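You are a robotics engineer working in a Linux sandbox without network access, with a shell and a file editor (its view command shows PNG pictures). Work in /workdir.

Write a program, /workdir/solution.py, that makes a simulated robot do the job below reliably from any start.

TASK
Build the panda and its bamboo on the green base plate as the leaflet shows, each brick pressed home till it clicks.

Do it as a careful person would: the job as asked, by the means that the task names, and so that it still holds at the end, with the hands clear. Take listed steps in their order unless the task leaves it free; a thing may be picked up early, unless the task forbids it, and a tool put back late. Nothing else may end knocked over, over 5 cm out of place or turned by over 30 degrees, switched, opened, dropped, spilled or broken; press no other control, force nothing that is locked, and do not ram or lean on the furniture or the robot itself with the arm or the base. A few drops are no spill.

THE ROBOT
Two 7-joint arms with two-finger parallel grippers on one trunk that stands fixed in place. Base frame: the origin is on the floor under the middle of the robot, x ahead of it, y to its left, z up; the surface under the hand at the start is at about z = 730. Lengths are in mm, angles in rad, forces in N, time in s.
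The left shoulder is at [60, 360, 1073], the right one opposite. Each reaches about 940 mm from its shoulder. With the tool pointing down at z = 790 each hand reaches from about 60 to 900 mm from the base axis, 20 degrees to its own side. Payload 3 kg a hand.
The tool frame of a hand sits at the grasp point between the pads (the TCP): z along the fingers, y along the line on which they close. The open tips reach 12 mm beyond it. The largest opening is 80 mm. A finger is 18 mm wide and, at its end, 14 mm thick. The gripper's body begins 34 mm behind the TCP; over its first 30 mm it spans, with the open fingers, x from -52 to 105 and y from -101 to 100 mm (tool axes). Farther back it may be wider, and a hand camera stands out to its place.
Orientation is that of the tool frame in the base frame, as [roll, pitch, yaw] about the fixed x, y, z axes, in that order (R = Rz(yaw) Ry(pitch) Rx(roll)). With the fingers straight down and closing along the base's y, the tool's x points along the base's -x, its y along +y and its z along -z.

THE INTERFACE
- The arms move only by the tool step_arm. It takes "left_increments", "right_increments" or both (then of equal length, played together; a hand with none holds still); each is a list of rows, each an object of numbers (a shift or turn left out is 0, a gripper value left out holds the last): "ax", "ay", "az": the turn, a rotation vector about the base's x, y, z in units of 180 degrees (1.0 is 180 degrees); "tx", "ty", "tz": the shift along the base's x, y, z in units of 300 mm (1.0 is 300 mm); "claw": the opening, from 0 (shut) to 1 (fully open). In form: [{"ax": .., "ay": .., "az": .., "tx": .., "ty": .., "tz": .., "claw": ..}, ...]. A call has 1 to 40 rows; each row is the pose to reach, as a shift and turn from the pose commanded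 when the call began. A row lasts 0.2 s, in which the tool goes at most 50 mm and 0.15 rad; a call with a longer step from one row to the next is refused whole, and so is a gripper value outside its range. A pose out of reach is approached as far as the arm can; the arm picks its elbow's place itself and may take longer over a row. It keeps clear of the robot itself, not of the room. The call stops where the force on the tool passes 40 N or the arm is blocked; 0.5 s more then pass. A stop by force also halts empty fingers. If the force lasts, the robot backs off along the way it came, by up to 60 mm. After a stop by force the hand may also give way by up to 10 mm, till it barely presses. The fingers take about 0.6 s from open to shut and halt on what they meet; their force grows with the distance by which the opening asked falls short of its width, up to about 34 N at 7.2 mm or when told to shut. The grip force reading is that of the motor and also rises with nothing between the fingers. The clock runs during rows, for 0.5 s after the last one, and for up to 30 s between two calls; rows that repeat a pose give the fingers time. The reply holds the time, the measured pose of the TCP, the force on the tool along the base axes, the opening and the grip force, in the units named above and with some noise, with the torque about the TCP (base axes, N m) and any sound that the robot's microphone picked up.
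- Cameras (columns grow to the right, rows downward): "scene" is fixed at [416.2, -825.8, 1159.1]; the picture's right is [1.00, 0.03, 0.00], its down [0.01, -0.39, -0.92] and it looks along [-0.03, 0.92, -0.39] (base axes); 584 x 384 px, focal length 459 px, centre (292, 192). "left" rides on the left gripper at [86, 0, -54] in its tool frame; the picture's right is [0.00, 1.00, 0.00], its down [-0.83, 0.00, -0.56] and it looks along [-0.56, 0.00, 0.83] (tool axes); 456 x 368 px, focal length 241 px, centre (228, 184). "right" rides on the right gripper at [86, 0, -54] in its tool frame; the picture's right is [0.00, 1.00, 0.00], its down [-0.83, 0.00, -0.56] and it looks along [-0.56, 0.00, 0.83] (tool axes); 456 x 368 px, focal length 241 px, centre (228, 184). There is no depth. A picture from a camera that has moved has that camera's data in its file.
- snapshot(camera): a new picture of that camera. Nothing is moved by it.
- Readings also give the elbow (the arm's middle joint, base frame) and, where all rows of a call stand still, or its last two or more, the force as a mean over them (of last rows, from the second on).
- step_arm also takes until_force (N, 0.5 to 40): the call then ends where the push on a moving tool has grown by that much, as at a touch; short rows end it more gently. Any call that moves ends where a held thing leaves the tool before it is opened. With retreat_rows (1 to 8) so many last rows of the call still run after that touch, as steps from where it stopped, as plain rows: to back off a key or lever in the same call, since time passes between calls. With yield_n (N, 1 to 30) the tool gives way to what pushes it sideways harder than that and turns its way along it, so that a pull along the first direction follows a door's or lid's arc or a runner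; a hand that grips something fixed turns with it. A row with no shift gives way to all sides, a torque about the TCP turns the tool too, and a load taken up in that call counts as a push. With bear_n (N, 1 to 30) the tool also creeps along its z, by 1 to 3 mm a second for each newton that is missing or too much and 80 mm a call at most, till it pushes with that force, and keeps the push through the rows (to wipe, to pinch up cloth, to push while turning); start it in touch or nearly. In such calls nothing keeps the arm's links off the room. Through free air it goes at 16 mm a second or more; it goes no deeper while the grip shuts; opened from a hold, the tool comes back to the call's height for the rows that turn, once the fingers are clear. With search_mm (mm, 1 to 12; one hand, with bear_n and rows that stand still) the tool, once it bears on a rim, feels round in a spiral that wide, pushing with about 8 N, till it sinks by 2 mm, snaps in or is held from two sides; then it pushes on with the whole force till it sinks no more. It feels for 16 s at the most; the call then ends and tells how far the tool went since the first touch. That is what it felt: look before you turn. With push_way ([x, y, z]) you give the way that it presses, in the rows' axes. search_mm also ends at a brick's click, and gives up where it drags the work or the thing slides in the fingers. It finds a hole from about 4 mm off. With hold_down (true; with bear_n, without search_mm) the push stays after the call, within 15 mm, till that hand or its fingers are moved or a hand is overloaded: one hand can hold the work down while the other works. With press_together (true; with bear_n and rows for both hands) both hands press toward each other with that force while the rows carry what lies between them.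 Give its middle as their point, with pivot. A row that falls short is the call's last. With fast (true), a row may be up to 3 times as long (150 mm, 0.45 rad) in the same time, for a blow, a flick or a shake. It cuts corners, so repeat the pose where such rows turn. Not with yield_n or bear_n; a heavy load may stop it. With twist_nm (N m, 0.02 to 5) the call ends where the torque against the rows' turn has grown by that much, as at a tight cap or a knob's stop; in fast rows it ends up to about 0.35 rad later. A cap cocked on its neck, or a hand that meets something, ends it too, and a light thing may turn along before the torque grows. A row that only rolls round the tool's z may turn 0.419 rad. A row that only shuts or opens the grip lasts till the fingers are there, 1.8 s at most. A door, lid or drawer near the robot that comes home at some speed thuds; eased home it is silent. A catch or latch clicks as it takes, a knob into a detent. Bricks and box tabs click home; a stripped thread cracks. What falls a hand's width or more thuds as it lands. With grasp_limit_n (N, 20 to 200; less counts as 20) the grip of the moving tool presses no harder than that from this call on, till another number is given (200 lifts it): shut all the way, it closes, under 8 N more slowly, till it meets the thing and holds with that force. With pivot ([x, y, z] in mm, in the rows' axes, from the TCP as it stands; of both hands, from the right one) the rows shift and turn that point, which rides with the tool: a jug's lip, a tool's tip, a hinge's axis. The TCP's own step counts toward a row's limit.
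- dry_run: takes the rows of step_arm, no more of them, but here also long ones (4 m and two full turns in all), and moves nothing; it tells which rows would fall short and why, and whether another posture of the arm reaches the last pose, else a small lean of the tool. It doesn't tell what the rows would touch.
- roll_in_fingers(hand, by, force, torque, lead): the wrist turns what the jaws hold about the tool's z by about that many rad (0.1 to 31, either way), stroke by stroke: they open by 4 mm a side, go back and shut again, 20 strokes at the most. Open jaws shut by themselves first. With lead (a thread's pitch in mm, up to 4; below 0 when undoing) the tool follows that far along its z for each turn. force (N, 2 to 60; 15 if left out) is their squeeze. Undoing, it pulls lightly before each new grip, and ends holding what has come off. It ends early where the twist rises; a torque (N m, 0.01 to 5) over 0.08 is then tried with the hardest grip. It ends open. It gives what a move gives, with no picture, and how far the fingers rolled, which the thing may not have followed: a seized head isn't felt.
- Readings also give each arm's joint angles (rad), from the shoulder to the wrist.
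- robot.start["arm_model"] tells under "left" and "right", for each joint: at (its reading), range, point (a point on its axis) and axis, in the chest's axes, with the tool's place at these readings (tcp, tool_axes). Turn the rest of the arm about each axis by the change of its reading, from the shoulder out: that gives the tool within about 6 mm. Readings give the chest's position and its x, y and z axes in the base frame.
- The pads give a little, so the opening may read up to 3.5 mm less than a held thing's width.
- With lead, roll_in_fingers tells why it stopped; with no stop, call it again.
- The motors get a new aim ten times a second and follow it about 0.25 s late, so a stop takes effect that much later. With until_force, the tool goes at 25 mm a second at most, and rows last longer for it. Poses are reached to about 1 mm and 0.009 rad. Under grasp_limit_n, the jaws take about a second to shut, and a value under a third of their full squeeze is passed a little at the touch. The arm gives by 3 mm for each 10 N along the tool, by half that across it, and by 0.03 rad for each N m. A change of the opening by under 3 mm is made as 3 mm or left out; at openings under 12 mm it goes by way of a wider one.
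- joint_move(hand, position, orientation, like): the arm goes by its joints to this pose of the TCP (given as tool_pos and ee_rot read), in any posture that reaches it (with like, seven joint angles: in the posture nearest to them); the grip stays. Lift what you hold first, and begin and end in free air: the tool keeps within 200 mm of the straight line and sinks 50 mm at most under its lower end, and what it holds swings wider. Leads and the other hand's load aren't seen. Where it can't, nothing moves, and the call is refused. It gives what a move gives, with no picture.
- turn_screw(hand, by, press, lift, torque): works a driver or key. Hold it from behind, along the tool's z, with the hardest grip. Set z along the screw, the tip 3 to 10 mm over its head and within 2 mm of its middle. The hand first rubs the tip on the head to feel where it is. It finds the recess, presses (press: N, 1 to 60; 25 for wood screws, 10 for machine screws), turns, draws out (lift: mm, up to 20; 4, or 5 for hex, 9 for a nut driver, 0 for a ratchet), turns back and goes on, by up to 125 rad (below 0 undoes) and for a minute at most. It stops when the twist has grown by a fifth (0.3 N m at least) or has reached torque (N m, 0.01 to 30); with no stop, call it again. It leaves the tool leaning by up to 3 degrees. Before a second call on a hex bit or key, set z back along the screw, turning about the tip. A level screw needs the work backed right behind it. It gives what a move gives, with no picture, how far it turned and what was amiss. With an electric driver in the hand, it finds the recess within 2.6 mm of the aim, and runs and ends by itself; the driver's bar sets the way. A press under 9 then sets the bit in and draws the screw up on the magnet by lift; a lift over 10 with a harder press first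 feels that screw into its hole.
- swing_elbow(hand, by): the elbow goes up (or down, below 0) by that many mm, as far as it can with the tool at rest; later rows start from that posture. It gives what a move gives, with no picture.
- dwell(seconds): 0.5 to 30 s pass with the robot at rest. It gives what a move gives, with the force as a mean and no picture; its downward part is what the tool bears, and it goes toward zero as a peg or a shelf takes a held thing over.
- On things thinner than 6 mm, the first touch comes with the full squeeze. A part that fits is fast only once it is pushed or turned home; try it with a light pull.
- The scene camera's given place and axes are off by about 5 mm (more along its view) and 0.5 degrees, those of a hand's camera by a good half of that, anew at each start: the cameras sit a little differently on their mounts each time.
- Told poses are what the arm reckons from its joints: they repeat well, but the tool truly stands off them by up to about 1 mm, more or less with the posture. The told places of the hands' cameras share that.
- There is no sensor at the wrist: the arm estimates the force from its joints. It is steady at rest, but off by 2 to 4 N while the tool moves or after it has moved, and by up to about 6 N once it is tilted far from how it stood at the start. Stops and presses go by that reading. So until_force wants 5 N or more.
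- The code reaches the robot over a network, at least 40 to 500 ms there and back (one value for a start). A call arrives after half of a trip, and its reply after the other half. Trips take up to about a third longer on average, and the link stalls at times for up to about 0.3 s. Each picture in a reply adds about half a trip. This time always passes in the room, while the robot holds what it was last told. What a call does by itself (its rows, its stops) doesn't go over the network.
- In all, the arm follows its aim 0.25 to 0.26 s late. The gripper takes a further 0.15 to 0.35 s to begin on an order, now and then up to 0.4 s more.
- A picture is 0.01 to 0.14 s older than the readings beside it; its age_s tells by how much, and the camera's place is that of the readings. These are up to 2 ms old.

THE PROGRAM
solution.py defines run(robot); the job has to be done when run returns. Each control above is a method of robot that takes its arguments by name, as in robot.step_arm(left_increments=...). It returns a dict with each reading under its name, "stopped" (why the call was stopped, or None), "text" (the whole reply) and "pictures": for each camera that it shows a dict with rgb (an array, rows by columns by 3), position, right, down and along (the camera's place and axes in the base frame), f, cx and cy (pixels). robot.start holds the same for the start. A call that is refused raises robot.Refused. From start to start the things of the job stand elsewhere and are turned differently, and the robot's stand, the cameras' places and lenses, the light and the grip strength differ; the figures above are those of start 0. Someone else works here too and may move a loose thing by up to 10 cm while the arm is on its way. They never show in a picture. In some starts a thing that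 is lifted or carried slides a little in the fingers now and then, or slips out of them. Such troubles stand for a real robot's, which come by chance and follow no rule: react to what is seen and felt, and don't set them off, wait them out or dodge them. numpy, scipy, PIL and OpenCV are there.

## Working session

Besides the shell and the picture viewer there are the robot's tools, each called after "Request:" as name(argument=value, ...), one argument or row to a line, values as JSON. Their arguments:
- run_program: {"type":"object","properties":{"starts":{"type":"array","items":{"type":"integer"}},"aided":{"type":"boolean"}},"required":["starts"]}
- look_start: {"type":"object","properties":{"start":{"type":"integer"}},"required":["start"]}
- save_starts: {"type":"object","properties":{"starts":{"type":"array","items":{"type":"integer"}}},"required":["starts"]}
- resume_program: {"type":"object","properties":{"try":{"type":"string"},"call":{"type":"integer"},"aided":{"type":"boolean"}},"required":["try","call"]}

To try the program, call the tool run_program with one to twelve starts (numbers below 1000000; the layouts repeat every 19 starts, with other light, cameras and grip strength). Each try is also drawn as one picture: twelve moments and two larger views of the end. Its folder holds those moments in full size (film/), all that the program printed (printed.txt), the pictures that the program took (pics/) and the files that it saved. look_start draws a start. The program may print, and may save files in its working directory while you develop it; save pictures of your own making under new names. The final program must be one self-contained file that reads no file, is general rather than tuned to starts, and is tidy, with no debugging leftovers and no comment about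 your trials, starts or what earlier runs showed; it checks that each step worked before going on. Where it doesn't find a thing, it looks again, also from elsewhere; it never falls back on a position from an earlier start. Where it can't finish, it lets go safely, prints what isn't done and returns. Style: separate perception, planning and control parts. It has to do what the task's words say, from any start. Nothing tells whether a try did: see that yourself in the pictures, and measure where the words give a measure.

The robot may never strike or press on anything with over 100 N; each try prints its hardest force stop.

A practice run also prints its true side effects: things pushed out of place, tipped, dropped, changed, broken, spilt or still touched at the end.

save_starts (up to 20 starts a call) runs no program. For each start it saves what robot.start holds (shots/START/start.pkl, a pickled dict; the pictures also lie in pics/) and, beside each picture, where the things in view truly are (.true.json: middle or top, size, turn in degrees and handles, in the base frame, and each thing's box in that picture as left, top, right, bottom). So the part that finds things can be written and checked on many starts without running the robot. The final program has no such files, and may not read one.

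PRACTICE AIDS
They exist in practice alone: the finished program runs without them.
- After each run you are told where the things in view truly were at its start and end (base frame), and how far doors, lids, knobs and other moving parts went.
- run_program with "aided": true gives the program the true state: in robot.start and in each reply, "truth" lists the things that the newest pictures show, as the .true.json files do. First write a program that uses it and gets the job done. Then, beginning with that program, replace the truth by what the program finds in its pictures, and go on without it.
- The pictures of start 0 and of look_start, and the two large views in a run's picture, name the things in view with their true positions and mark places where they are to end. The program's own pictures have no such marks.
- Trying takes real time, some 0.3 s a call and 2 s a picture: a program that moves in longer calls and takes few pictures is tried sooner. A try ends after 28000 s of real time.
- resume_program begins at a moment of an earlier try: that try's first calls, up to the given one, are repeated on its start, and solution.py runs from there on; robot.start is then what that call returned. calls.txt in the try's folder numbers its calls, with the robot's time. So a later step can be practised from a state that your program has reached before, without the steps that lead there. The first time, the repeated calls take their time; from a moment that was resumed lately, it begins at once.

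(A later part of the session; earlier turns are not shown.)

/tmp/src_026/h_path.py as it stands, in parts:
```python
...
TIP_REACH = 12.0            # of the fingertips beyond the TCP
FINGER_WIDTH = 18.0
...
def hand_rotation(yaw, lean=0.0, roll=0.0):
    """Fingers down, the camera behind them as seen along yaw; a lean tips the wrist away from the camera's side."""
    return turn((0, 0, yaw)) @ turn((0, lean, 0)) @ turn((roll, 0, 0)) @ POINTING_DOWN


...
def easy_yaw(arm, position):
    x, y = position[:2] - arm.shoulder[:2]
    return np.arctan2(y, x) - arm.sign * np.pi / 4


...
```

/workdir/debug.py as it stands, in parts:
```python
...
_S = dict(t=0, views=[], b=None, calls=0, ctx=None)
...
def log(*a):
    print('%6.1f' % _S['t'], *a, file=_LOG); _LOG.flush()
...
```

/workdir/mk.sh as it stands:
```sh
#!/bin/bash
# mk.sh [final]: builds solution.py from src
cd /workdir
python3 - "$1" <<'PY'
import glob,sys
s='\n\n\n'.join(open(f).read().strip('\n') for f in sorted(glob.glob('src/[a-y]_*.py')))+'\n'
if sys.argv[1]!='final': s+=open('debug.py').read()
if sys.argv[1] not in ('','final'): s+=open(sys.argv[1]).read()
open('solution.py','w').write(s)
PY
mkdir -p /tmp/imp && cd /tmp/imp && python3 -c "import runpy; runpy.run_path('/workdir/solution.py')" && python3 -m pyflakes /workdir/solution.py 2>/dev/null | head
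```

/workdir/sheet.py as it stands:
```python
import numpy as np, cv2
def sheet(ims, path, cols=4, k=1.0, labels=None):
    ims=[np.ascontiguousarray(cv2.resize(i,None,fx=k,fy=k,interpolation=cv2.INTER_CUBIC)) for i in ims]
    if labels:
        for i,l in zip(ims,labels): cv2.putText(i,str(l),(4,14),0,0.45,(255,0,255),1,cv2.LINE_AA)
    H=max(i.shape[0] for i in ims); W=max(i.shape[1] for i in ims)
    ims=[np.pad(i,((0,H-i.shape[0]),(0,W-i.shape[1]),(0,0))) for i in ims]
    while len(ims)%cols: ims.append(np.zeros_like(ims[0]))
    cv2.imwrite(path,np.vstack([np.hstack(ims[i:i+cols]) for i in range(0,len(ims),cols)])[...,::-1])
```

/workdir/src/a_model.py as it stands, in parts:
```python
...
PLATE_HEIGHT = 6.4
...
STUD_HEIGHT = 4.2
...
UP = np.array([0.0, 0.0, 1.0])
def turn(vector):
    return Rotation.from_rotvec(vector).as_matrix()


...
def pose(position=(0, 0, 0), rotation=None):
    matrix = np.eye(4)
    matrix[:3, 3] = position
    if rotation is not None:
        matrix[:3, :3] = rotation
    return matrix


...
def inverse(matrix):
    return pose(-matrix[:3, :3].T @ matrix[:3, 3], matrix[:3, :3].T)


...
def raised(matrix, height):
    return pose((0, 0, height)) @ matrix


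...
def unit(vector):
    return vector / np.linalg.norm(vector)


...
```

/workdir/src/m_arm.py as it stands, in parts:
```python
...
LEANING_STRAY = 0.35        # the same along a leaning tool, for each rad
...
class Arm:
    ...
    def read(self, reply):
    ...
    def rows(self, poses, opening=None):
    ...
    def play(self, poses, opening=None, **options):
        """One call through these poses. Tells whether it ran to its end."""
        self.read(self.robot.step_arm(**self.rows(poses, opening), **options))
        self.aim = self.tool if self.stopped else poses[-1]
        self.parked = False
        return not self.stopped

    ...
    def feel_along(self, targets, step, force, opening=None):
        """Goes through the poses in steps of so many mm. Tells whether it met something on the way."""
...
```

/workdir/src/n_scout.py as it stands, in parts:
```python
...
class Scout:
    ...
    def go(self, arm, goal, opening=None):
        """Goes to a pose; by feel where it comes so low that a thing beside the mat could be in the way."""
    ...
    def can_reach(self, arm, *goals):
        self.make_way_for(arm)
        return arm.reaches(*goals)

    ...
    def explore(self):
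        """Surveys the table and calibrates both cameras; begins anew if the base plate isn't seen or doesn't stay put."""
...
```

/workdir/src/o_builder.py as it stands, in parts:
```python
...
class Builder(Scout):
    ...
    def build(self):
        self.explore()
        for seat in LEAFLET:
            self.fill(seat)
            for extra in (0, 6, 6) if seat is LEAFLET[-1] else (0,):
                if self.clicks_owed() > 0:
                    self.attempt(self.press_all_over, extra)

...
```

```bash
cd /workdir; ./net 030; ./st 030 | cut -c1-240
```

```text
030_start24 . . . . . . . . -1 -1 -1 -1 -1 -1 -1 -1 -1 -1 -1 -1 pops 2
030_start28 . . . . . . . . . . . . . . . . . . . . pops 1
030_start32 . . . . . . -1 -1 -1 -1 -1 -1 -1 -1 -2 -2 -2 -2 -2 -2 pops 3
030_start33 . . . . . . . . . . . . . . . . . . . . pops 0
030_start36 . . . . . . . . . . . . . . . . . . . . pops 0
030_start37 . . . . . . . . . . . . . -1 -1 -1 -1 -1 -1 -1 pops 5
030_start39 . . . . . . . . . . . . -1 -1 -1 -1 -1 -1 -1 -1 pops 4
030_start40 . . . . . . . . . . . . . . . . . . . . pops 1
030_start42 . . . . . . . . . . . . . . . . . . . . pops 2
030_start44 . . . . . . . . . . . . . . -1 -1 -1 -1 -1 -1 pops 1
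030_start45 . . . . . . . . . . . . . . . . . . . . pops 0
030_start46 . . . . . . . . . . . . . . . . . . . . pops 0
030_start24
 7 W2x6 L p(-0.3 -0.2 2.9) r2.4 r1.1 CLICK POP, POP k CLICK k k[7]0.2 k k k[7]0.1 k[5]0.2 k[4]0.4 68s
13 W2x6 R p(0 0.2 6.8) r6.5 r5.5 r4.9 r4.2 slid(1 3.1 33.4) CLICK k[13]0.2 34s
19 E2x2
030_start28
 7 W2x6 L p(-0.2 -0.1 2.5) r2.4 r1.8 r1.4 r0.9 slid(0.9 -0.4 42.6) CLICK k[7]0.3 30s
11 W1x2 L POP CLICK p(0.2 -0 0.6) k[11]-0.6 k[11]-0.6 CLICK k[10]-0.4 40s
15 B2x2 L p(-0.1 -1.1 5.2) HANGF p(-1.2 -0.3 5) HANGF CLICK p(0.8 -0.3 0.6) 46s
16 G2x2 L p(-0.4 -0.1 4.4) HANGF p(-0.7 -0.5 4.4) HANGF p(0.9 -1 4.2) HANGF CLICK p(0.4 0.5 0.3) 50s
17 O2x2 L p(0.1 -0.5 4.7) HANGF p(-0.9 -0.5 4.8) HANGF CLICK p(0.8 0.2 0.4) 37s
19 E2x2
030_start32
 0 W2x2 SHUTIN R-reloc down R CLICK p(0.6 -0.3 0.1) 72s
 5 W2x2p L slid(-0.1 -2.6 0) p(-0.1 -0.2 4.5) HANGT p(-0.1 -0.2 1.9) k[5]-1.0 k[5]-1.1 k[5]-1.5 k[4]0.2 k k k[3]0.1 83s
 6 B2x6 L SEARCH CLICK p(0.9 -0.2 0.3) k k k[6]0.3 k k k[6]0.2 k[5]-1.9 k[4]0.2 96s
 7 W2x6 R p(0.1 -0 3.2) r3.1 r2.7 r2.3 r1.8 slid(-0.6 -0.5 -14.9) HANGT p(0.6 1.7 0.5) CLICK k k k[7]0.2 k k k[7]0.0 k[5]-1.7 k[4]-0.1 103s
 8 W2x2 L-reloc NONE EXT L-reloc down L p(0.5 0.2 3.8) HANGF CLICK p(-0.8 -0.2 0.4) k[8]-0.1 k[8]-0.1 k[7]-0.0 131s
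 9 B1x2 L CLICK p(-0.1 0.4 -0.3) k[9]0.3 k[9]0.0 k[8]0.0 k[7]-0.1 58s
10 B1x2 L CLICK p(-0 -0.4 0.6) k[10]0.0 k[10]0.1 k[9]0.0 k[8]0.1 54s
11 W1x2 R CLICK p(-1.2 -0.6 0.5) k[11]0.0 k[11]0.2 k[10]0.0 k[9]-0.1 k[8]0.0 71s
12 W1x2 L CLICK p(-0.6 -0.2 -0.2) k[12]0.0 k[12]0.1 k[11]-0.1 k[10]-0.2 k[9]0.1 k[8]0.1 76s
13 W2x6 R p(-0.3 0.9 2.4) r2.2 r1.8 r1.5 r1 POP, CLICK k k k[13]0.1 k k k[13]0.2 82s
14 B2x2 L p(-0.1 -0 4.3) HANGF CLICK p(-1.5 0.2 0.1) k[14]0.1 POP, CLICK, POP, CLICK k[14]-0.1 k k[13]0.1 70s
19 E2x2
030_start33
 3 W2x4 L !brick slipped out of the EXT L CLICK p(-0.1 -0.3 -0.1) 70s
14 B2x2 R p(0.7 0.3 4.4) HANGF p(-0.5 -0.2 4.4) HANGF CLICK p(1 -0.7 1.1) 46s
19 E2x2
030_start36
 0 W2x2 SHUTIN L-reloc down L p(-0.1 1.3 4.6) HANGF p(-0.8 0.6 4.3) HANGF p(0.7 0.3 3.5) HANGT p(0.7 -0.3 2.1) CLICK k[0]0.4 104s
10 B1x2 L slid(1.6 -0.8 0) p(-1.7 -0.1 4.5) HANGT CLICK p(-1.5 -0.1 1) 26s
13 W2x6 R p(0.1 -0.3 2.8) r2.8 r2.1 r1.9 r1.7 slid(0 -1.4 -14) HANGT p(-0.9 0.8 -4.2) k CLICK k[13]0.4 50s
15 B2x2 L p(-0.7 0.3 3.8) HANGF p(-1.2 0.7 5) HANGF p(0.6 -0.3 4.5) HANGF p(-0.2 0.8 3.3) HANGF p(-0.1 -0.5 4.8) HANGT p(0.2 -1 3.2) CLICK k[15]0.3 71s
19 E2x2
030_start37
 7 W2x6 R p(0.5 -0.2 3.2) r2.8 r2.2 r1.7 r1.3 slid(-0.2 -0.1 -14.6) CLICK k[7]0.1 36s
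10 B1x2 L-reloc down L CLICK p(-0.5 -0.3 0.3) POP slid(15 0.8 -0) CLICK k[10]0.2 47s
12 W1x2 L p(0.1 -0.4 3.4) CLICK, POP k[12]0.3 POP, POP k[12]-0.1 POP k[12]-0.2 CLICK, CLICK, CLICK k[11]0.4 k[10]0.1 k[9]0.0 k[8]0.1 71s
19 E2x2
030_start39
11 W1x2 L p(0.8 -0.2 0.8) CLICK, POP k[11]0.1 POP k[11]-0.1 k[11]-0.2 CLICK k[10]0.3 k[9]0.2 k[8]-0.1 60s
16 G2x2 L slid(0.3 1.9 0) p(-0.9 0.6 4.8) HANGF p(-1.3 -0.5 4.3) HANGF CLICK, POP p(0.8 -0.1 3.5) CLICK, POP, CLICK k[16]0.1 41s
19 E2x2
030_start40
15 B2x2 L-reloc down L slid(-0.1 -1.7 0) p(0.8 0.2 0.8) CLICK, POP, CLICK k[15]0.6 44s
17 O2x2 L p(-0.8 -0.6 4.4) HANGF p(-1.2 -0.7 4.7) HANGF CLICK p(1.2 -0 0.6) 38s
19 E2x2
030_start42
 0 W2x2 R p(-0.5 -1 3.7) HANGF p(-1.2 -0.4 4.4) HANGF CLICK p(0.7 -0.1 0.4) 75s
 5 W2x2p L CLICK p(1 -0.2 -0.4) POP CLICK k[5]-0.2 36s
 7 W2x6 R p(0.5 0 3.1) r2.9 r2 r1.6 r1.1 slid(-0.1 -1.7 -13.6) HANGT p(0.9 1.3 2.8) CLICK k[7]0.1 42s
11 W1x2 L NONE EXT L slid(-0.1 -1.4 -0) p(-0.7 -0.1 4.3) HANGF p(-1.3 -0.6 4.3) HANGF p(0.7 -0.4 4.1) HANGF p(0.3 0.5 4.3) HANGF CLICK p(1.5 -0.9 0.4) POP CLICK k[11]0.0 125s
18 G2x2 R p(0.6 0.3 4.5) HANGF p(-0.4 -0.1 4.2) HANGF p(1.6 -1 4) HANGF p(0.8 -0 4.3) HANGF p(-0.3 -1.7 4.1) HANGF p(-2.1 -0.1 4.2) HANGT p(-0.7 -0.1 3.4) CLICK k[18]-0.0 95s
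19 E2x2
030_start44
13 W2x6 R-reloc down R p(-0.8 0.1 2.8) r2.5 r2.2 r2 r1.5 POP, CLICK k k k[13]0.1 k k k[13]0.3 85s
16 G2x2 L p(-0.8 0.3 4.3) HANGT p(-0.4 -0.2 3.3) k CLICK k[16]-0.0 35s
19 E2x2
030_start45
 7 W2x6 R p(0.2 -0.7 3.3) r2.6 r1.5 r1.1 slid(0.3 -1.7 11.7) HANGT p(1.3 -1.5 1.2) CLICK k[7]0.3 40s
 9 B1x2 L slid(-0.1 -1.4 0) p(0.8 -0.3 4.5) HANGF p(-0.8 -0.6 4.2) HANGF p(0.8 0 3.8) CLICK k[9]0.1 51s
13 W2x6 R p(-0.2 0.1 2.5) r2.3 r1.5 r1.2 slid(-0.3 -1.3 -19.2) HANGT p(0.7 0.6 -2.5) CLICK k[13]0.3 40s
16 G2x2 L p(-1.2 -0.7 3.8) HANGF slid(1.3 -0.5 29.4) p(-1.6 0.4 4.6) HANGF p(0.7 -0.5 4.3) HANGT p(1.9 -0.7 3.8) k CLICK k[16]-0.2 61s
17 O2x2 L p(-0.4 -0.2 4.6) HANGF p(-1.2 -0.4 4.8) HANGF CLICK p(0.8 -0 0.6) 39s
19 E2x2
030_start46
17 O2x2 L-reloc down L !brick slipped out of the EXT L-reloc !nger met something on it EXT L-reloc !nger met something on it EXT L-reloc down L slid(1.3 -1.7 20.7) p(0.7 -0.4 4.5) HANGT p(1.3 -1.1 3.6) CLICK k[17]-0.1 234s
19 E2x2
```

```bash
cd /workdir; awk '/== seat/{on=($4==5)} on' runs/030_start32/log.txt | grep -v "fingers\|text" | sed 's/  */ /g; s/\[ /[/g; s/ left \[[^]]*\]//' | cut -c1-150 | head -24; grep -h "STOP" runs/030*/log.txt | cut -c1-150 | head -12; for s in 24 40 46; do grep -B2 -A2 "STOP" runs/030_start$s/log.txt | sed 's/  */ /g' | cut -c1-120 | head -8; done
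```

```text
 297.4 == seat 5 white 2x2 plate cpu 57 16:14:04 call 140
 297.4 move left white 2x2 plate direct [613.3 441.1 749.7] w 32.0 lean 0 up [0. 0. 1.]
 303.0 #27 identify white 2x2 plate -> [613.7 443.2 736.2] [0.4 2.1 -0.1 -0.2 0.1 8.2]
 306.7 feel 7 free F [-0.4 1.8 0.4] w 42.8
 312.2 #28 held 0.61 [-0.1 -0.1 -2.6 24.4 0. 1. ]
 312.2 #28 build 0.64 [-0.8 -0.9 0.4 -2.4 2.1 -4.5]
 315.3 feel 7 free F [0. -0.7 0. ] w 30.3 rel [0.3 -0.9 8.7] [-1.9 -3.6 6.1]
 316.3 lower_onto [-1.1 -0.1 0.5] rel [0.2 0.2 7.8] [-1.9 -3.6 -4.9]
 319.1 feel 19.2 touch F [-0.4 1. 0.3] w 30.3 rel [-0.1 -0.2 4.5] [-3.9 -3.6 -2.9]
 320.3 press_held [-1.1 3.9 9.3] rel [-0. -0.3 4.2] [0.1 0.4 -0.9]
 320.3 #29 held 0.44 [0. 0. 0.2 19.1 -0. -0.1]
 322.4 #30 build None None
 322.4 #30 HANGS True
 325.5 feel 8 touch F [-0.7 1.7 -1.1] w 30.3 rel [-0.1 -0.2 1.9] [-1.9 -3.6 -2.9]
 334.9 knead 18 [-0.4 0.3 -1. ] [-0.6 -0.3 -0.7] lean 0
 336.0 tipheight -1.0 5 0 owed 1
 342.4 knead 24 [0.1 -0.3 -1.1] [-0.5 0.7 -1.4] lean 0
 343.5 tipheight -1.1 5 6 owed 1
 349.6 knead 18 [-0.7 0.1 -1.5] [-0.5 0.3 -1.1] lean 0
 350.7 tipheight -1.5 5 0 owed 1
 358.0 knead 18 [0.3 -0.3 0.2] [0.3 1.3 5.9] lean 0
 359.0 tipheight 0.2 4 0 owed 1
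 365.2 knead 26.4 [-0.2 -0.1 0.2] [-1.3 1.9 5.6] lean 0
 372.3 knead 26.4 [-0.2 -0.5 0.2] [-3.2 1.3 5.4] lean 0
 293.3    STOP stopped in row 7 (left hand): the force on the tool passed its limit at 42 N (the readings are from after the stop); the commanded pose
 297.9    STOP stopped in row 7 (left hand): the force on the tool passed its limit at 44 N (the readings are from after the stop); the commanded pose
 302.5    STOP stopped in row 7 (left hand): the force on the tool passed its limit at 41 N (the readings are from after the stop); the commanded pose
 311.8    STOP stopped in row 7 (left hand): the force on the tool passed its limit at 44 N (the readings are from after the stop); the commanded pose
 261.7    STOP stopped in row 13 (left hand): the force on the tool passed its limit at 40 N (the readings are from after the stop); the commanded pos
1116.8    STOP stopped in row 7 (left hand): the force on the tool passed its limit at 42 N (the readings are from after the stop); the commanded pose
1123.0    STOP stopped in row 7 (left hand): the force on the tool passed its limit at 42 N (the readings are from after the stop); the commanded pose
 202.5    STOP stopped in row 10 (left hand): the held thing left the tool; the commanded pose is now the measured one
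 491.7    STOP stopped in row 8 (right hand): the force on the tool passed its limit at 40 N (the readings are from after the stop); the commanded pos
 425.7    STOP stopped in row 7 (right hand): the force on the tool passed its limit at 41 N (the readings are from after the stop); the commanded pos
 453.8    STOP stopped in row 7 (right hand): the force on the tool passed its limit at 40 N (the readings are from after the stop); the commanded pos
 692.0    STOP stopped in row 15 (left hand): the held thing left the tool; the commanded pose is now the measured one
 289.5 fingers 39.7 39.7
 293.3 HEARD click
 293.3 STOP stopped in row 7 (left hand): the force on the tool passed its limit at 42 N (the readings are from after th
 294.3 HEARD pop, pop
 294.3 text ['heard: pop, pop']
 294.3 knead 33.0 [1.4 0.9 0.8] [-1.2 2.8 8.4] lean 0
 297.9 HEARD click
 297.9 STOP stopped in row 7 (left hand): the force on the tool passed its limit at 44 N (the readings are from after th
 487.0 fingers 39.8 39.8
 491.7 HEARD click
 491.7 STOP stopped in row 8 (right hand): the force on the tool passed its limit at 40 N (the readings are from after t
 492.7 knead 33.0 [ 0.6 -0.6 0.2] [-1.6 -1.8 3.7] lean 0
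 493.6 tipheight 0.2 13 0 owed 0
 420.9 fingers 39.7 39.6
 425.7 HEARD click
 425.7 STOP stopped in row 7 (right hand): the force on the tool passed its limit at 41 N (the readings are from after t
 426.9 knead 18 [0.4 0.7 0.2] [ 1.1 -4. 7.2] lean 0
 427.8 tipheight 0.2 9 0 owed 0
--
 449.1 fingers 39.8 39.8
 453.8 HEARD click
```

```bash
cd /workdir; cat > al.py <<'EOF'
import sys,glob,re,numpy as np
R=[]
for d in sorted(sum((glob.glob(f'runs/{r}*') for r in sys.argv[1:]),[])):
    pre=None
    for l in open(d+'/log.txt'):
        w=l.split()
        if '== seat' in l: seat=int(w[3]); n=0
        if len(w)>2 and w[1]=='move': arm=w[2]; n=0
        m=re.search(r'rel \[([^]]*)\] \[([^]]*)\]',l)
        if not m: continue
        v=[float(x) for x in (m[1]+' '+m[2]).split()]
        if w[1]=='lower_onto' or (w[1]=='feel' and w[2]=='7'): pre=v
        elif w[1]=='feel' and w[2] not in('35','8','5') and pre:
            R.append((d[5:],seat,arm,n,pre,v)); n+=1; pre=None
print(len(R))
def show(name,sel):
    S=[r for r in R if sel(r)]
    if not S: return
    ok=np.array([r[5][2]<3.5 for r in S]); P=np.array([r[5][:2] for r in S]); Q=np.array([r[4][:2] for r in S])
    print(f'{name:22} n {len(S):3} ok {ok.mean():.2f} pre {Q.mean(0).round(2)} post-ok {P[ok].mean(0).round(2) if ok.any() else 0} sd {P[ok].std(0).round(2) if ok.any() else 0}')
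for a in('left','right'):
    show(a+' first',lambda r:r[2]==a and r[3]==0)
    for k in (1,2,3,4): show(a+f' try{k}',lambda r:r[2]==a and r[3]==k)
for s in range(19): show(f'seat {s}',lambda r:r[1]==s and r[3]==0)
for lo in np.arange(-1,1,.25): show(f'pre x {lo}',lambda r:r[3]==0 and lo<=r[4][0]<lo+.25)
for lo in np.arange(-1,1,.25): show(f'pre y {lo}',lambda r:r[3]==0 and lo<=r[4][1]<lo+.25)
EOF
python3 al.py 026 028 030
```

```text
851
left first             n 475 ok 0.80 pre [0.09 0.02] post-ok [ 0.09 -0.02] sd [0.48 0.33]
left try1              n  72 ok 0.57 pre [-0.86  0.  ] post-ok [-0.58 -0.13] sd [0.54 0.36]
left try2              n  30 ok 0.37 pre [ 1.05 -0.04] post-ok [ 0.59 -0.16] sd [0.45 0.28]
left try3              n  12 ok 0.33 pre [0.1 1. ] post-ok [0.03 0.68] sd [0.23 0.44]
left try4              n   8 ok 0.38 pre [ 0.1 -0.9] post-ok [ 0.3  -0.67] sd [0.85 0.33]
right first            n 202 ok 0.83 pre [ 0.01 -0.02] post-ok [-0.   -0.04] sd [0.49 0.39]
right try1             n  21 ok 0.38 pre [-1.09  0.04] post-ok [-0.8  -0.09] sd [0.47 0.33]
right try2             n  11 ok 0.36 pre [ 1.06 -0.14] post-ok [ 0.6  -0.28] sd [0.29 0.3 ]
right try3             n   6 ok 0.17 pre [-0.12  0.92] post-ok [-1.   0.8] sd [0. 0.]
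right try4             n   5 ok 0.40 pre [ 0.04 -1.08] post-ok [-0.1  -0.65] sd [0.1  0.15]
seat 0                 n  36 ok 0.67 pre [ 0.04 -0.06] post-ok [ 0.05 -0.05] sd [0.35 0.39]
seat 1                 n  36 ok 0.97 pre [ 0.13 -0.03] post-ok [ 0.07 -0.03] sd [0.65 0.32]
seat 2                 n  36 ok 0.83 pre [-0.08 -0.01] post-ok [-0.13  0.06] sd [0.54 0.42]
seat 3                 n  36 ok 0.89 pre [0.08 0.03] post-ok [-0.08 -0.09] sd [0.38 0.39]
seat 4                 n  36 ok 0.83 pre [0.39 0.05] post-ok [0.34 0.12] sd [0.62 0.32]
seat 5                 n  36 ok 0.78 pre [0.29 0.08] post-ok [ 0.29 -0.11] sd [0.55 0.33]
seat 6                 n  36 ok 0.86 pre [ 0.07 -0.01] post-ok [ 0.12 -0.07] sd [0.4  0.36]
seat 7                 n  36 ok 0.83 pre [ 0.   -0.04] post-ok [-0.06 -0.  ] sd [0.36 0.3 ]
seat 8                 n  36 ok 0.75 pre [-0.03  0.03] post-ok [-0.09 -0.01] sd [0.32 0.33]
seat 9                 n  36 ok 0.89 pre [ 0.37 -0.01] post-ok [0.36 0.03] sd [0.49 0.27]
seat 10                n  36 ok 0.83 pre [-0.31  0.03] post-ok [-0.31 -0.05] sd [0.37 0.3 ]
seat 11                n  36 ok 0.89 pre [0.4  0.01] post-ok [ 0.25 -0.04] sd [0.45 0.32]
seat 12                n  35 ok 0.83 pre [-0.13 -0.01] post-ok [-0.14 -0.09] sd [0.34 0.27]
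seat 13                n  35 ok 0.86 pre [-0.01 -0.03] post-ok [-0.02  0.1 ] sd [0.39 0.38]
seat 14                n  36 ok 0.78 pre [-0.04  0.04] post-ok [-0.19 -0.13] sd [0.38 0.44]
seat 15                n  36 ok 0.67 pre [-0.02  0.05] post-ok [-0.02  0.05] sd [0.61 0.44]
seat 16                n  35 ok 0.77 pre [0.02 0.07] post-ok [ 0.17 -0.05] sd [0.36 0.32]
seat 17                n  34 ok 0.65 pre [-0.05  0.  ] post-ok [0.22 0.03] sd [0.28 0.25]
seat 18                n  34 ok 0.76 pre [ 0.11 -0.  ] post-ok [ 0.33 -0.1 ] sd [0.32 0.24]
pre x -1.0             n  29 ok 0.90 pre [-0.89  0.1 ] post-ok [-0.69  0.17] sd [0.31 0.3 ]
pre x -0.75            n  34 ok 0.74 pre [-0.63 -0.05] post-ok [-0.47 -0.08] sd [0.37 0.37]
pre x -0.5             n  99 ok 0.75 pre [-0.41  0.02] post-ok [-0.28 -0.01] sd [0.32 0.31]
pre x -0.25            n  96 ok 0.80 pre [-0.15 -0.02] post-ok [-0.11  0.  ] sd [0.36 0.39]
pre x 0.0              n 180 ok 0.82 pre [0.1  0.02] post-ok [ 0.04 -0.03] sd [0.35 0.35]
pre x 0.25             n  92 ok 0.79 pre [ 0.35 -0.02] post-ok [ 0.32 -0.08] sd [0.31 0.33]
pre x 0.5              n  96 ok 0.86 pre [0.58 0.05] post-ok [ 0.44 -0.  ] sd [0.31 0.33]
pre x 0.75             n  32 ok 0.91 pre [ 0.85 -0.01] post-ok [ 0.74 -0.13] sd [0.37 0.31]
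pre y -1.0             n   5 ok 0.60 pre [ 0.18 -0.86] post-ok [ 0.27 -0.17] sd [0.26 0.12]
pre y -0.75            n  22 ok 0.86 pre [ 0.17 -0.62] post-ok [ 0.19 -0.31] sd [0.49 0.28]
pre y -0.5             n 143 ok 0.80 pre [ 0.07 -0.39] post-ok [ 0.1  -0.22] sd [0.47 0.28]
pre y -0.25            n 128 ok 0.82 pre [ 0.04 -0.15] post-ok [ 0.04 -0.13] sd [0.42 0.29]
pre y 0.0              n 204 ok 0.82 pre [0.04 0.1 ] post-ok [0.05 0.04] sd [0.53 0.33]
pre y 0.25             n  97 ok 0.82 pre [0.09 0.34] post-ok [0.03 0.14] sd [0.52 0.3 ]
pre y 0.5              n  69 ok 0.81 pre [0.09 0.56] post-ok [0.04 0.27] sd [0.48 0.33]
pre y 0.75             n   6 ok 0.33 pre [0.   0.85] post-ok [0.3 0.2] sd [0.  0.1]
```

```bash
cd /workdir; rm -f v/*.png; sed -n 1,60p dev.py; python3 - <<'EOF'
import pickle,cv2,numpy as np
V=[]
with open('runs/030_start32/views.pkl','rb') as f:
    while True:
        try: V.append(pickle.load(f))
        except EOFError: break
im=[cv2.imdecode(V[n]['png'],1)[:,:,::-1] for n in (28,29,30,32)]
im=[cv2.resize(i[60:330,70:400],None,fx=2,fy=2,interpolation=cv2.INTER_CUBIC) for i in im]
cv2.imwrite('v/a.png',np.vstack([np.hstack(im[:2]),np.hstack(im[2:])]))
EOF
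```

```text
import glob, pickle, time
exec(''.join(open(f).read() for f in sorted(glob.glob('/workdir/src/[a-y]_*.py'))))
from sheet import sheet
np.set_printoptions(precision=2,suppress=True,linewidth=170)
def told_camera(p):
    M=np.stack([p['right'],p['down'],p['along']],1); U,_,V=np.linalg.svd(M)
    return pose(p['position'],U@V)
def draw(view, items, k=4, crop=None, pad=12):
    im=cv2.resize(view.rgb,None,fx=k,fy=k,interpolation=cv2.INTER_CUBIC)
    allp=[]
    for it in items:
        m,T=it[:2]; idx=m.seen(view,T,it[2] if len(it)>2 else None)
        px=view.project(apply(T,m.points[idx])); allp.append(px)
        for q,g in zip((px+0.5)*k-0.5,m.group[idx]):
            cv2.circle(im,(int(q[0]*16),int(q[1]*16)),16,[(255,0,0),(255,255,0),(255,0,255),(0,255,255)][g],-1,cv2.LINE_AA,4)
    if crop is True:
        a=np.concatenate(allp); lo=np.maximum(a.min(0)-pad,0).astype(int)*k; hi=(a.max(0)+pad).astype(int)*k
        return im[lo[1]:hi[1],lo[0]:hi[0]]
    if crop: return im[crop[1]*k:crop[3]*k,crop[0]*k:crop[2]*k]
    return im
def kind_of(name):
    n=name.replace('two','2').replace('-by-','x').replace('four','4').replace('six','6').replace('one','1').replace('building ','')
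    return next((k for k in globals().values() if isinstance(k,Kind) and k.name==n),ORANGE_2X2)
def truth_pose(t):
    k=kind_of(t['name']); return flat_pose(t['centre'][0],t['centre'][1],t['centre'][2]-(k.height+4.2)/2-0.3,np.radians(t['yaw']))
KINDS=[k for k in list(globals().values()) if isinstance(k,Kind)]
def make_view(p,mount=None,grow=8):
    v=View(p,p['tool'],inverse(p['tool'])@told_camera(p) if mount is None else mount)
    for h in finger_hulls(p['opening']): v.hidden|=v.outline(apply(p['tool'],h),grow)
    return v
def paint(maps):
    C=dict(mat=(0,0,160),wood=(110,80,30),green=(0,255,0),orange=(255,140,0),white=(255,255,255),black=(255,0,255))
    return np.clip(sum(maps[k][...,None]*np.array(c) for k,c in C.items()),0,255).astype(np.uint8)
def load_views(run):
    out=[]
    with open(glob.glob(f'/workdir/runs/{run}/views.pkl')[0],'rb') as f:
        while True:
            try: out.append(pickle.load(f))
            except EOFError: break
    return out
def view_of(d):
    v=View(dict(rgb=cv2.imdecode(d['png'],1),f=d['f'],cx=d['cx'],cy=d['cy']),d['tool'],d['mount'])
    for h in finger_hulls(d['opening']): v.hidden|=v.outline(apply(d['tool'],h),3)
    v.d=d; v.kind=d['kind'] and next(k for k in KINDS if k.name==d['kind']); v.held=d['held']
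    return v
def load_table(run):
    t=TableMap.__new__(TableMap); t.__dict__=pickle.load(open(glob.glob(f'/workdir/runs/{run}/table.pkl')[0],'rb'))
    t.places = t.ORIGIN + t.CELL * np.dstack(np.mgrid[:t.SHAPE[0], :t.SHAPE[1]]); return t
class FakeArm: pass
def load_state(run,n):
    st=pickle.load(open(glob.glob(f'/workdir/runs/{run}/state{n}.pkl')[0],'rb')); names={k.name:k for k in BRICK_KINDS}
    sc=Scene(); sc.table=load_table(run); sc.plate=st['plate']; sc.level=st['level']; sc.seats=LEAFLET[:st['seats']]
    sc.loose=[LooseBrick([Sighting(names[n],p,q) for n,p,q in x]) for x in st['loose']]
    arms=[]
    for a,tool in zip(st['arms'],st['tools']):
        x=FakeArm(); x.__dict__.update(a); x.tool=tool; x.kind=x.held=None; arms.append(x)
    return sc,arms
def map_image(sc,k=2):
    t=sc.table; im=np.zeros(t.SHAPE+(3,),np.uint8); im[t.top]=(70,50,20); im[t.within_mat(t.places)>0]=(40,60,110)
    h=t.height>0; im[h]=cv2.applyColorMap(np.uint8(np.clip(t.height*2.5,0,255)),cv2.COLORMAP_JET)[...,::-1][h]
```

View /workdir/v/a.png

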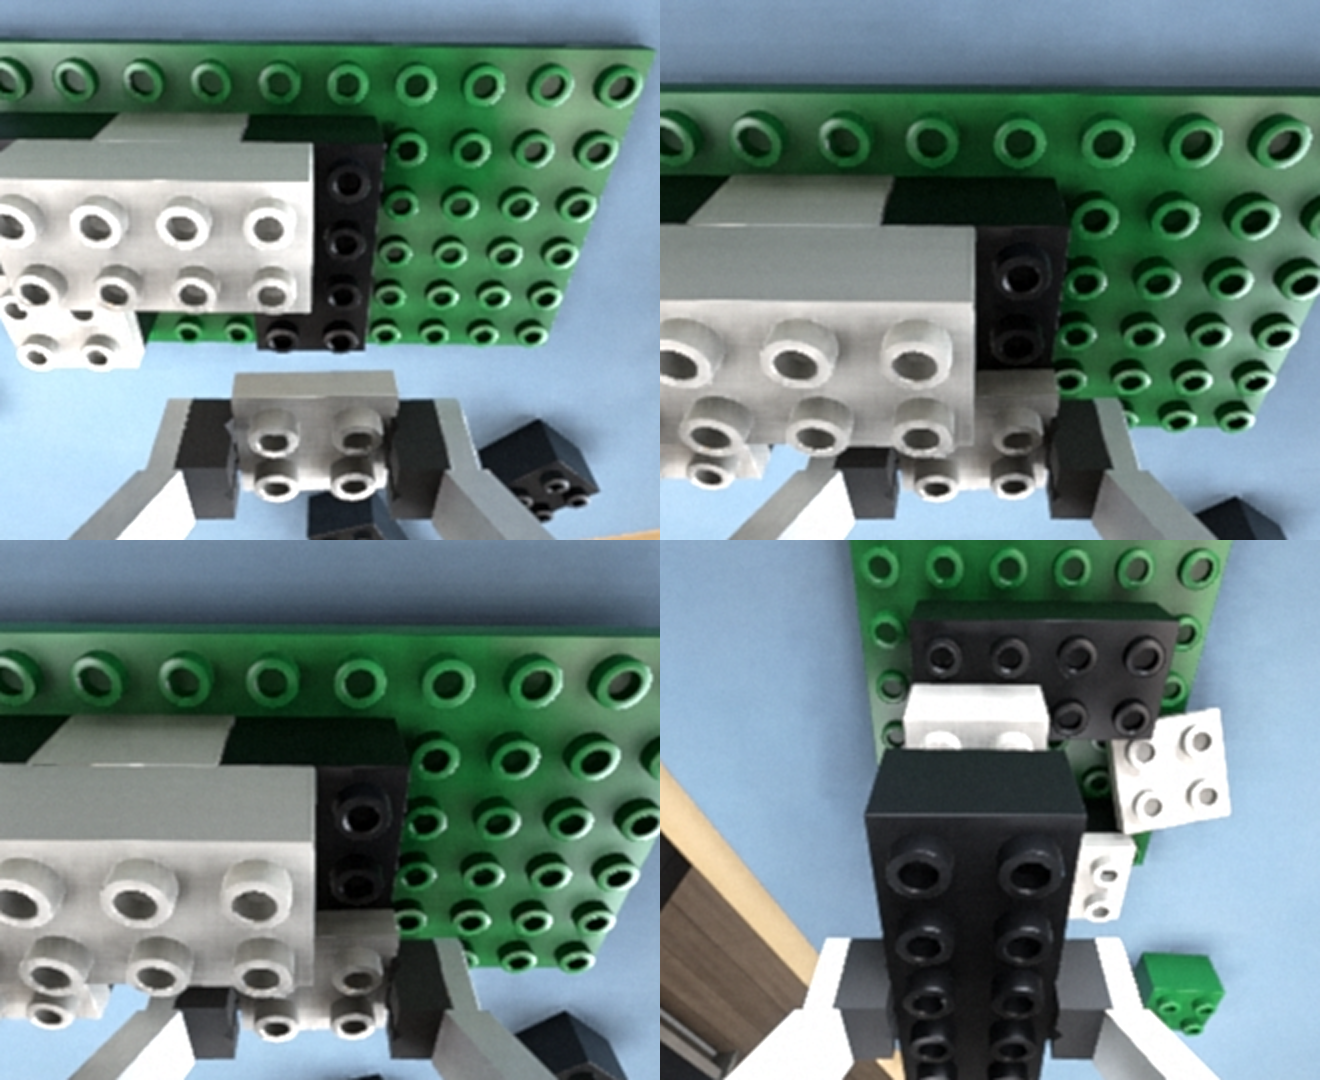

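```bash
cd /workdir; grep -l "bear_n" *.py; grep -n "bear_n" *.py | cut -c1-220 | head; python3 - <<'EOF'
import glob,re,numpy as np
# force while rocking a held brick, against the nominal one, by distance from the shoulder
for d in sorted(glob.glob('runs/030*')):
    L=open(d+'/log.txt').read()
    F=[(float(m[1].split()[2]),float(m[2].split()[2])) for m in re.finditer(r'feel 35 free left \[([^]]*)\] F \[([^]]*)\]',L)]
    K=[(float(m[1].split()[2]),float(m[2].split()[2])) for m in re.finditer(r'knead \S+ \[([^]]*)\] \[([^]]*)\]',L)]
    print(d[5:],'held k',np.round([f/z for z,f in F],1)[:12],'rest F',np.round([f for z,f in K],0)[:10])
EOF
```

```text
exp2.py
x_retreat.py
exp2.py:35:        r=a.play([a.aim]*8,bear_n=n); a.aim=a.tool
exp2.py:40:        r=a.play([a.aim]*8,bear_n=25,search_mm=3); a.aim=a.tool
x_retreat.py:30:    r = call([0] * 8, bear_n=18); show('bear', r); print(r['text'])
030_start24 held k [2.8 2.6 2.2 2.2 2.2 2. ] rest F [4. 8. 6. 8. 7. 7. 8. 7. 7. 5.]
030_start28 held k [2.1 2.  1.9 2.  2.  2.  1.9 2.  3.3 3.6] rest F [4. 5. 4. 2. 2. 3. 2. 7.]
030_start32 held k [1.9 2.  2.  2.1 1.9 1.7 1.7 1.9] rest F [ 4. -1. -1. -1.  6.  6.  5.  6.  5.  4.]
030_start33 held k [2.1 2.2 2.4 2.2 2.2 2.2 2.2] rest F [5. 6. 6. 4. 5.]
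030_start36 held k [2.  1.8 1.8 1.9 1.7 1.8 1.7 1.6] rest F [3. 3. 6. 4. 4. 4. 2.]
030_start37 held k [3.1 2.2 2.1 2.3 2.1 2.6 2.9] rest F [8. 5. 4. 7. 6. 3. 3. 5. 8. 6.]
030_start39 held k [2.4 2.5 2.6 2.2 2.  2.  1.9 2. ] rest F [6. 8. 6. 7. 6. 8. 7. 7. 4. 4.]
030_start40 held k [2.  2.  2.3 2.1 2.1 2.2 2.1 2. ] rest F [6. 7. 7. 4. 5. 4. 6.]
030_start42 held k [2.1 1.9 2.  2.2 2.1 2.2 2.2 2.2] rest F [3. 4. 6. 3. 4. 5. 6.]
030_start44 held k [1.7 1.8 1.6 1.5 1.8 1.8 1.9 1.8] rest F [4. 4. 3. 2. 3. 5. 3. 5. 5. 4.]
030_start45 held k [2.5 2.5 2.5 1.9 2.2 1.8] rest F [6. 3. 4. 8. 5. 7. 3. 3.]
030_start46 held k [2.6 2.9] rest F [8. 4. 4. 6. 7. 2. 4.]
```

```bash
cd /workdir; cat x_retreat.py; ls runs | grep "^02[457]"; cat runs/027*/printed.txt | cut -c1-400 | tail -32
```

```text
def run(robot):
    b = Builder(robot); arm = b.arms[0]
    b.go(arm, pose((500, -250, 900), hand_rotation(0)), 0)
    looks = b.survey(arm); b.scene.table = TableMap(looks, b.scene.level); b.scene.plate = flat_pose(500, 400, 736, 0)
    v, maps = looks[3]
    best = None
    for x, y in product(range(420, 620, 10), range(-300, -50, 10)):
        px = v.project(np.array([[x + i, y + j, 736.] for i in range(-50, 51, 10) for j in range(-50, 51, 10)]))
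        if v.shows(px).all():
            s = maps['mat'][tuple(np.round(px).astype(int).T[::-1])].mean()
            if best is None or s > best[0]: best = s, x, y
    print(best)
    touch = pose((best[1], best[2], 748), hand_rotation(0))
    arm.follow(arm.line_to(raised(touch, 150), raised(touch, 8)), 0)
    def show(tag, r):
        print(tag, 't %.1f' % r['time'], np.array(r['right_tool_pos']) - touch[:3, 3], r['right_wrist_force'], str(r['stopped'])[:160])
    def call(zs, **k):
        r = robot.step_arm(right_increments=[dict(tz=z / 300) for z in zs], **k); return r
    down = list(-1.6 * np.arange(1, 17))
    for tail, k in (([], {}), ([0, 0], dict(retreat_rows=2)), ([-1.5, -1.5], dict(retreat_rows=2)), ([4, 4], dict(retreat_rows=2))):
        r = call(down + [down[-1] + t for t in tail], until_force=18, **k); show('tail %s' % tail, r)
        if tail == [0, 0]: print(r['text'])
        show('   still', call([0, 0, 0]))
        r = call([2, 2]); show('   up2', r)
        r = call([6, 6]); show('   up6', r)
        z = r['right_tool_pos'][2] - touch[2, 3]
        show('   back', call([8 - z] * 2))
    show('near', call([-7, -7]))
    r = call([0] * 8, bear_n=18); show('bear', r); print(r['text'])
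    show('   still', call([0, 0, 0]))
    show('   up2', call([2, 2]))
    call([10, 30])
024_start7
025_start7
027_start20
   back t 41.5 [ 0.3 -0.1  8. ] [-0.3, 1.1, -1.2] None
tail [4, 4] t 45.1 [ 0.1 -0.2  4. ] [-0.5, 1.5, -0.2] None
   still t 46.3 [ 0.2 -0.2  4.1] [-0.4, 1.5, -0.2] None
   up2 t 47.4 [0.1 0.  6.1] [-0.7, 1.1, -1.3] None
   up6 t 48.4 [ 0.1 -0.3 12.5] [-0.4, 1.5, -1.9] None
   back t 49.4 [ 0.  -0.2  7.9] [-0.7, 1.4, 0.4] None
near t 50.4 [ 0.1 -0.1  1.2] [-0.9, 1.4, 1.9] None
bear t 52.7 [0.2 0.2 0.5] [-7.4, -0.7, 18.3] None
time: 52.7
left_tool_pos: [379.5, 499.8, 1029.8]
left_ee_rot: [-3.142, 0.0, -3.141]
left_wrist_force: [0.6, -0.7, -1.3]
left_mean force: [0.55, -0.65, -1.31]
left_moment: [0.03, 0.0, -0.01]
left_gripper_width: 80.0
left_grasp_force: 0.1
left_joint angles: [-0.11, -0.602, -0.302, 2.737, -0.201, 0.995, -0.25]
left_elbow: [-56.1, 372.0, 1378.1]
right_tool_pos: [570.2, -209.8, 748.5]
right_ee_rot: [3.14, 0.0, 3.14]
right_wrist_force: [-7.4, -0.7, 18.3]
right_mean force: [-6.77, -0.44, 16.81]
right_moment: [-0.25, 0.2, -0.06]
right_gripper_width: 0.0
right_grasp_force: 30.2
right_joint angles: [0.321, 0.579, -0.028, 2.234, 0.052, 0.328, 0.25]
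right_elbow: [291.2, -286.1, 1291.9]
right joints allow a turn about the tool's z of: [2.443, -4.712]
chest position: [-0.5, -0.1, 1073.1]
chest axes: [[1.0, 0.0, 0.0005], [0.0, 1.0, -0.0001], [-0.0005, 0.0001, 1.0]]
   still t 53.9 [0.3 0.2 0.5] [-7.2, -0.7, 18.3] None
   up2 t 54.9 [0.3 0.2 0.5] [-5.5, -0.1, 13.9] None
```

```bash
cd /workdir; grep -B9 -A2 "STOP.*limit" runs/030_start46/log.txt | grep -v fingers | sed 's/  */ /g; s/\[ /[/g' | cut -c1-150; python3 - <<'EOF'
import glob,re,numpy as np,pickle
X=[]
for d in sorted(glob.glob('runs/030*')+glob.glob('runs/028*')+glob.glob('runs/026*')):
    for l in open(d+'/log.txt'):
        w=l.split()
        if '== seat' in l and int(w[3])<19:
            seat=int(w[3]); P=pickle.load(open(f'{d}/state{seat}.pkl','rb'))['plate']
        if len(w)>2 and w[1]=='move': arm=w[2]
        m=re.search(r'feel 35 free left \[([^]]*)\] F \[([^]]*)\]',l)
        if m:
            z=float(m[1].split()[2]); F=np.array(m[2].split(),float)
            p=(P@[-32,16,0,1])[:2]-(60,360 if arm=='left' else -360); r=np.linalg.norm(p); u=p/r
            X.append((r,F[2]/z,F[:2]@u,F[:2]@[-u[1],u[0]]*(1 if arm=='left' else -1),F[2],seat))
X=np.array(X)
for lo in range(300,800,50):
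    s=X[(X[:,0]>=lo)&(X[:,0]<lo+50)]
    if len(s): print(lo,len(s),'k %.2f sd %.2f  radial %.1f sd %.1f  tang %.1f sd %.1f Fz %.1f'%(s[:,1].mean(),s[:,1].std(),s[:,2].mean(),s[:,2].std(),s[:,3].mean(),s[:,3].std(),s[:,4].mean()))
EOF
```

```text
 412.6 #41 held 0.51 [-0.1 -0. -1. 1.7 -0. -0.6]
 412.6 #41 build 0.69 [0.5 0. 0.3 -1.7 -0.4 6.2]
 415.2 feel 7 free left [-0.2 -0.2 0. ] F [0.1 0.5 1. ] w 30.7 rel [0.2 -0.1 9. ] [2.9 -2.1 -3.6]
 417.6 feel 16.0 touch left [1.5 0.3 9.8] F [-0.9 2.4 0.9] w 30.7 rel [0.4 -0.4 0.5] [2.9 -0.1 -1.6]
 418.8 press_held [-3.2 0.6 5.8] rel [0.4 -0.4 0.5] [2.9 -0.1 -3.6]
 418.8 #42 held 0.29 [-0. 0. 0.4 0.2 0. -0.3]
 425.7 HEARD click
 425.7 STOP stopped in row 7 (right hand): the force on the tool passed its limit at 41 N (the readings are from after the stop); the commanded pose i
 426.9 knead 18 [0.4 0.7 0.2] [1.1 -4. 7.2] lean 0
 427.8 tipheight 0.2 9 0 owed 0
--
 440.6 #44 held 0.53 [-0.1 -0.1 -1.2 -1.2 0. 0.7]
 440.6 #44 build 0.73 [-0. 0. 0.4 -2.6 -1.8 -2.8]
 443.1 feel 7 free left [-0.3 0.5 -0.2] F [1.6 0.1 0.7] w 30.8 rel [-0.7 0.6 8.8] [-3. -0.3 4.8]
 445.8 feel 16.0 touch left [1.9 0.8 9.6] F [1.2 0.5 2.7] w 30.8 rel [-0.1 0.1 0.5] [-3. -1.3 2.8]
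 447.0 press_held [1.8 2.1 4.9] rel [-0.2 0.1 0.5] [-5. -3.3 3.8]
 447.0 #45 held 0.55 [-0.1 0.1 0.2 -1.5 -0. 0.9]
 453.8 HEARD click
 453.8 STOP stopped in row 7 (right hand): the force on the tool passed its limit at 40 N (the readings are from after the stop); the commanded pose i
 454.9 knead 18 [0.1 -0.9 0.2] [-0.2 0.6 1.5] lean 0
 455.9 tipheight 0.2 10 0 owed 0
350 17 k 2.68 sd 0.17  radial -2.6 sd 1.9  tang -0.3 sd 1.8 Fz 25.8
400 17 k 2.80 sd 0.34  radial -4.0 sd 2.4  tang -0.1 sd 1.8 Fz 25.2
450 25 k 2.61 sd 0.22  radial -5.4 sd 2.0  tang 0.4 sd 2.2 Fz 24.6
500 68 k 2.19 sd 0.18  radial -3.9 sd 2.6  tang 0.7 sd 2.4 Fz 21.1
550 98 k 2.15 sd 0.17  radial -4.6 sd 2.4  tang 0.9 sd 1.7 Fz 21.0
600 29 k 1.89 sd 0.15  radial -1.7 sd 2.5  tang 0.3 sd 1.9 Fz 18.5
650 19 k 1.87 sd 0.13  radial -4.3 sd 1.5  tang -0.3 sd 2.3 Fz 17.9
700 19 k 1.73 sd 0.13  radial -1.5 sd 3.1  tang 0.6 sd 1.5 Fz 17.3
750 8 k 1.75 sd 0.11  radial -4.5 sd 1.3  tang 0.2 sd 1.9 Fz 18.3
```

```bash
cd /workdir; cat > x_bear.py <<'EOF'

def _xbuild(b):
    b.explore(); _S['t0'] = 1e9
    sc = b.scene
    for arm in sorted(b.arms, key=lambda a: a.parked):
        for force, stray, lean in ((18, 0.15, 0), (30, 0.15, 0), (30, 0.25, 0), (30, 0.05, 0), (18, 0.15, -0.3)):
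            rot = hand_rotation(easy_yaw(arm, sc.plate[:3, 3]), lean)
            edge = rot @ (-np.sign(lean) * FINGER_WIDTH / 2, 0, TIP_REACH)
            touch = pose(sc.plate[:3, 3] + (0, 0, PLATE_HEIGHT + STUD_HEIGHT) - edge, rot)
            if not b.can_reach(arm, touch): continue
            b.go(arm, raised(touch, 10), 0)
            t0 = _S['t']
            hit = arm.feel_along([raised(touch, -4)], 2, 5)
            h0 = (arm.tool - touch)[:3, 3]
            inward = unit(np.r_[arm.shoulder[:2] - touch[:2, 3], 0])
            way = stray * inward + LEANING_STRAY * touch[:3, 2] * (1, 1, 0) - UP
            tip = pose((0, 0, TIP_REACH)); start = arm.aim
            rocked = [start @ tip @ pose(rotation=turn(0.027 * np.array(c))) @ inverse(tip) for c in ((1, 1, 0), (-1, 1, 0), (-1, -1, 0), (1, -1, 0)) for _ in range(2)]
            r = b.robot.step_arm(**arm.rows([start] * 4 + rocked + [start] * 3), bear_n=force, push_way=list(map(float, unit(way))))
            arm.read(r); F = arm.force; h1 = (arm.tool - touch)[:3, 3]
            arm.play([pose(-way * d) @ arm.aim for d in (5, 10, 15, 20, 30)])
            depth = 30 - (arm.tool - touch)[2, 3]; arm.aim = arm.tool
            print(arm.side, 'r %.0f' % np.linalg.norm(arm.shoulder[:2] - touch[:2, 3]), force, stray, lean, hit, h0, h1, 'Fz %.1f in %.1f tan %.1f' % (F[2], F @ inward, F @ np.cross(UP, inward)), 'depth %.1f' % depth, 'dt %.1f' % (_S['t'] - t0), str(r['stopped'])[:80])
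Builder.build = _xbuild
def run(robot):
    b = Builder(robot); b.build()
EOF
./mk.sh x_bear.py; echo ok
```

```text
ok
```

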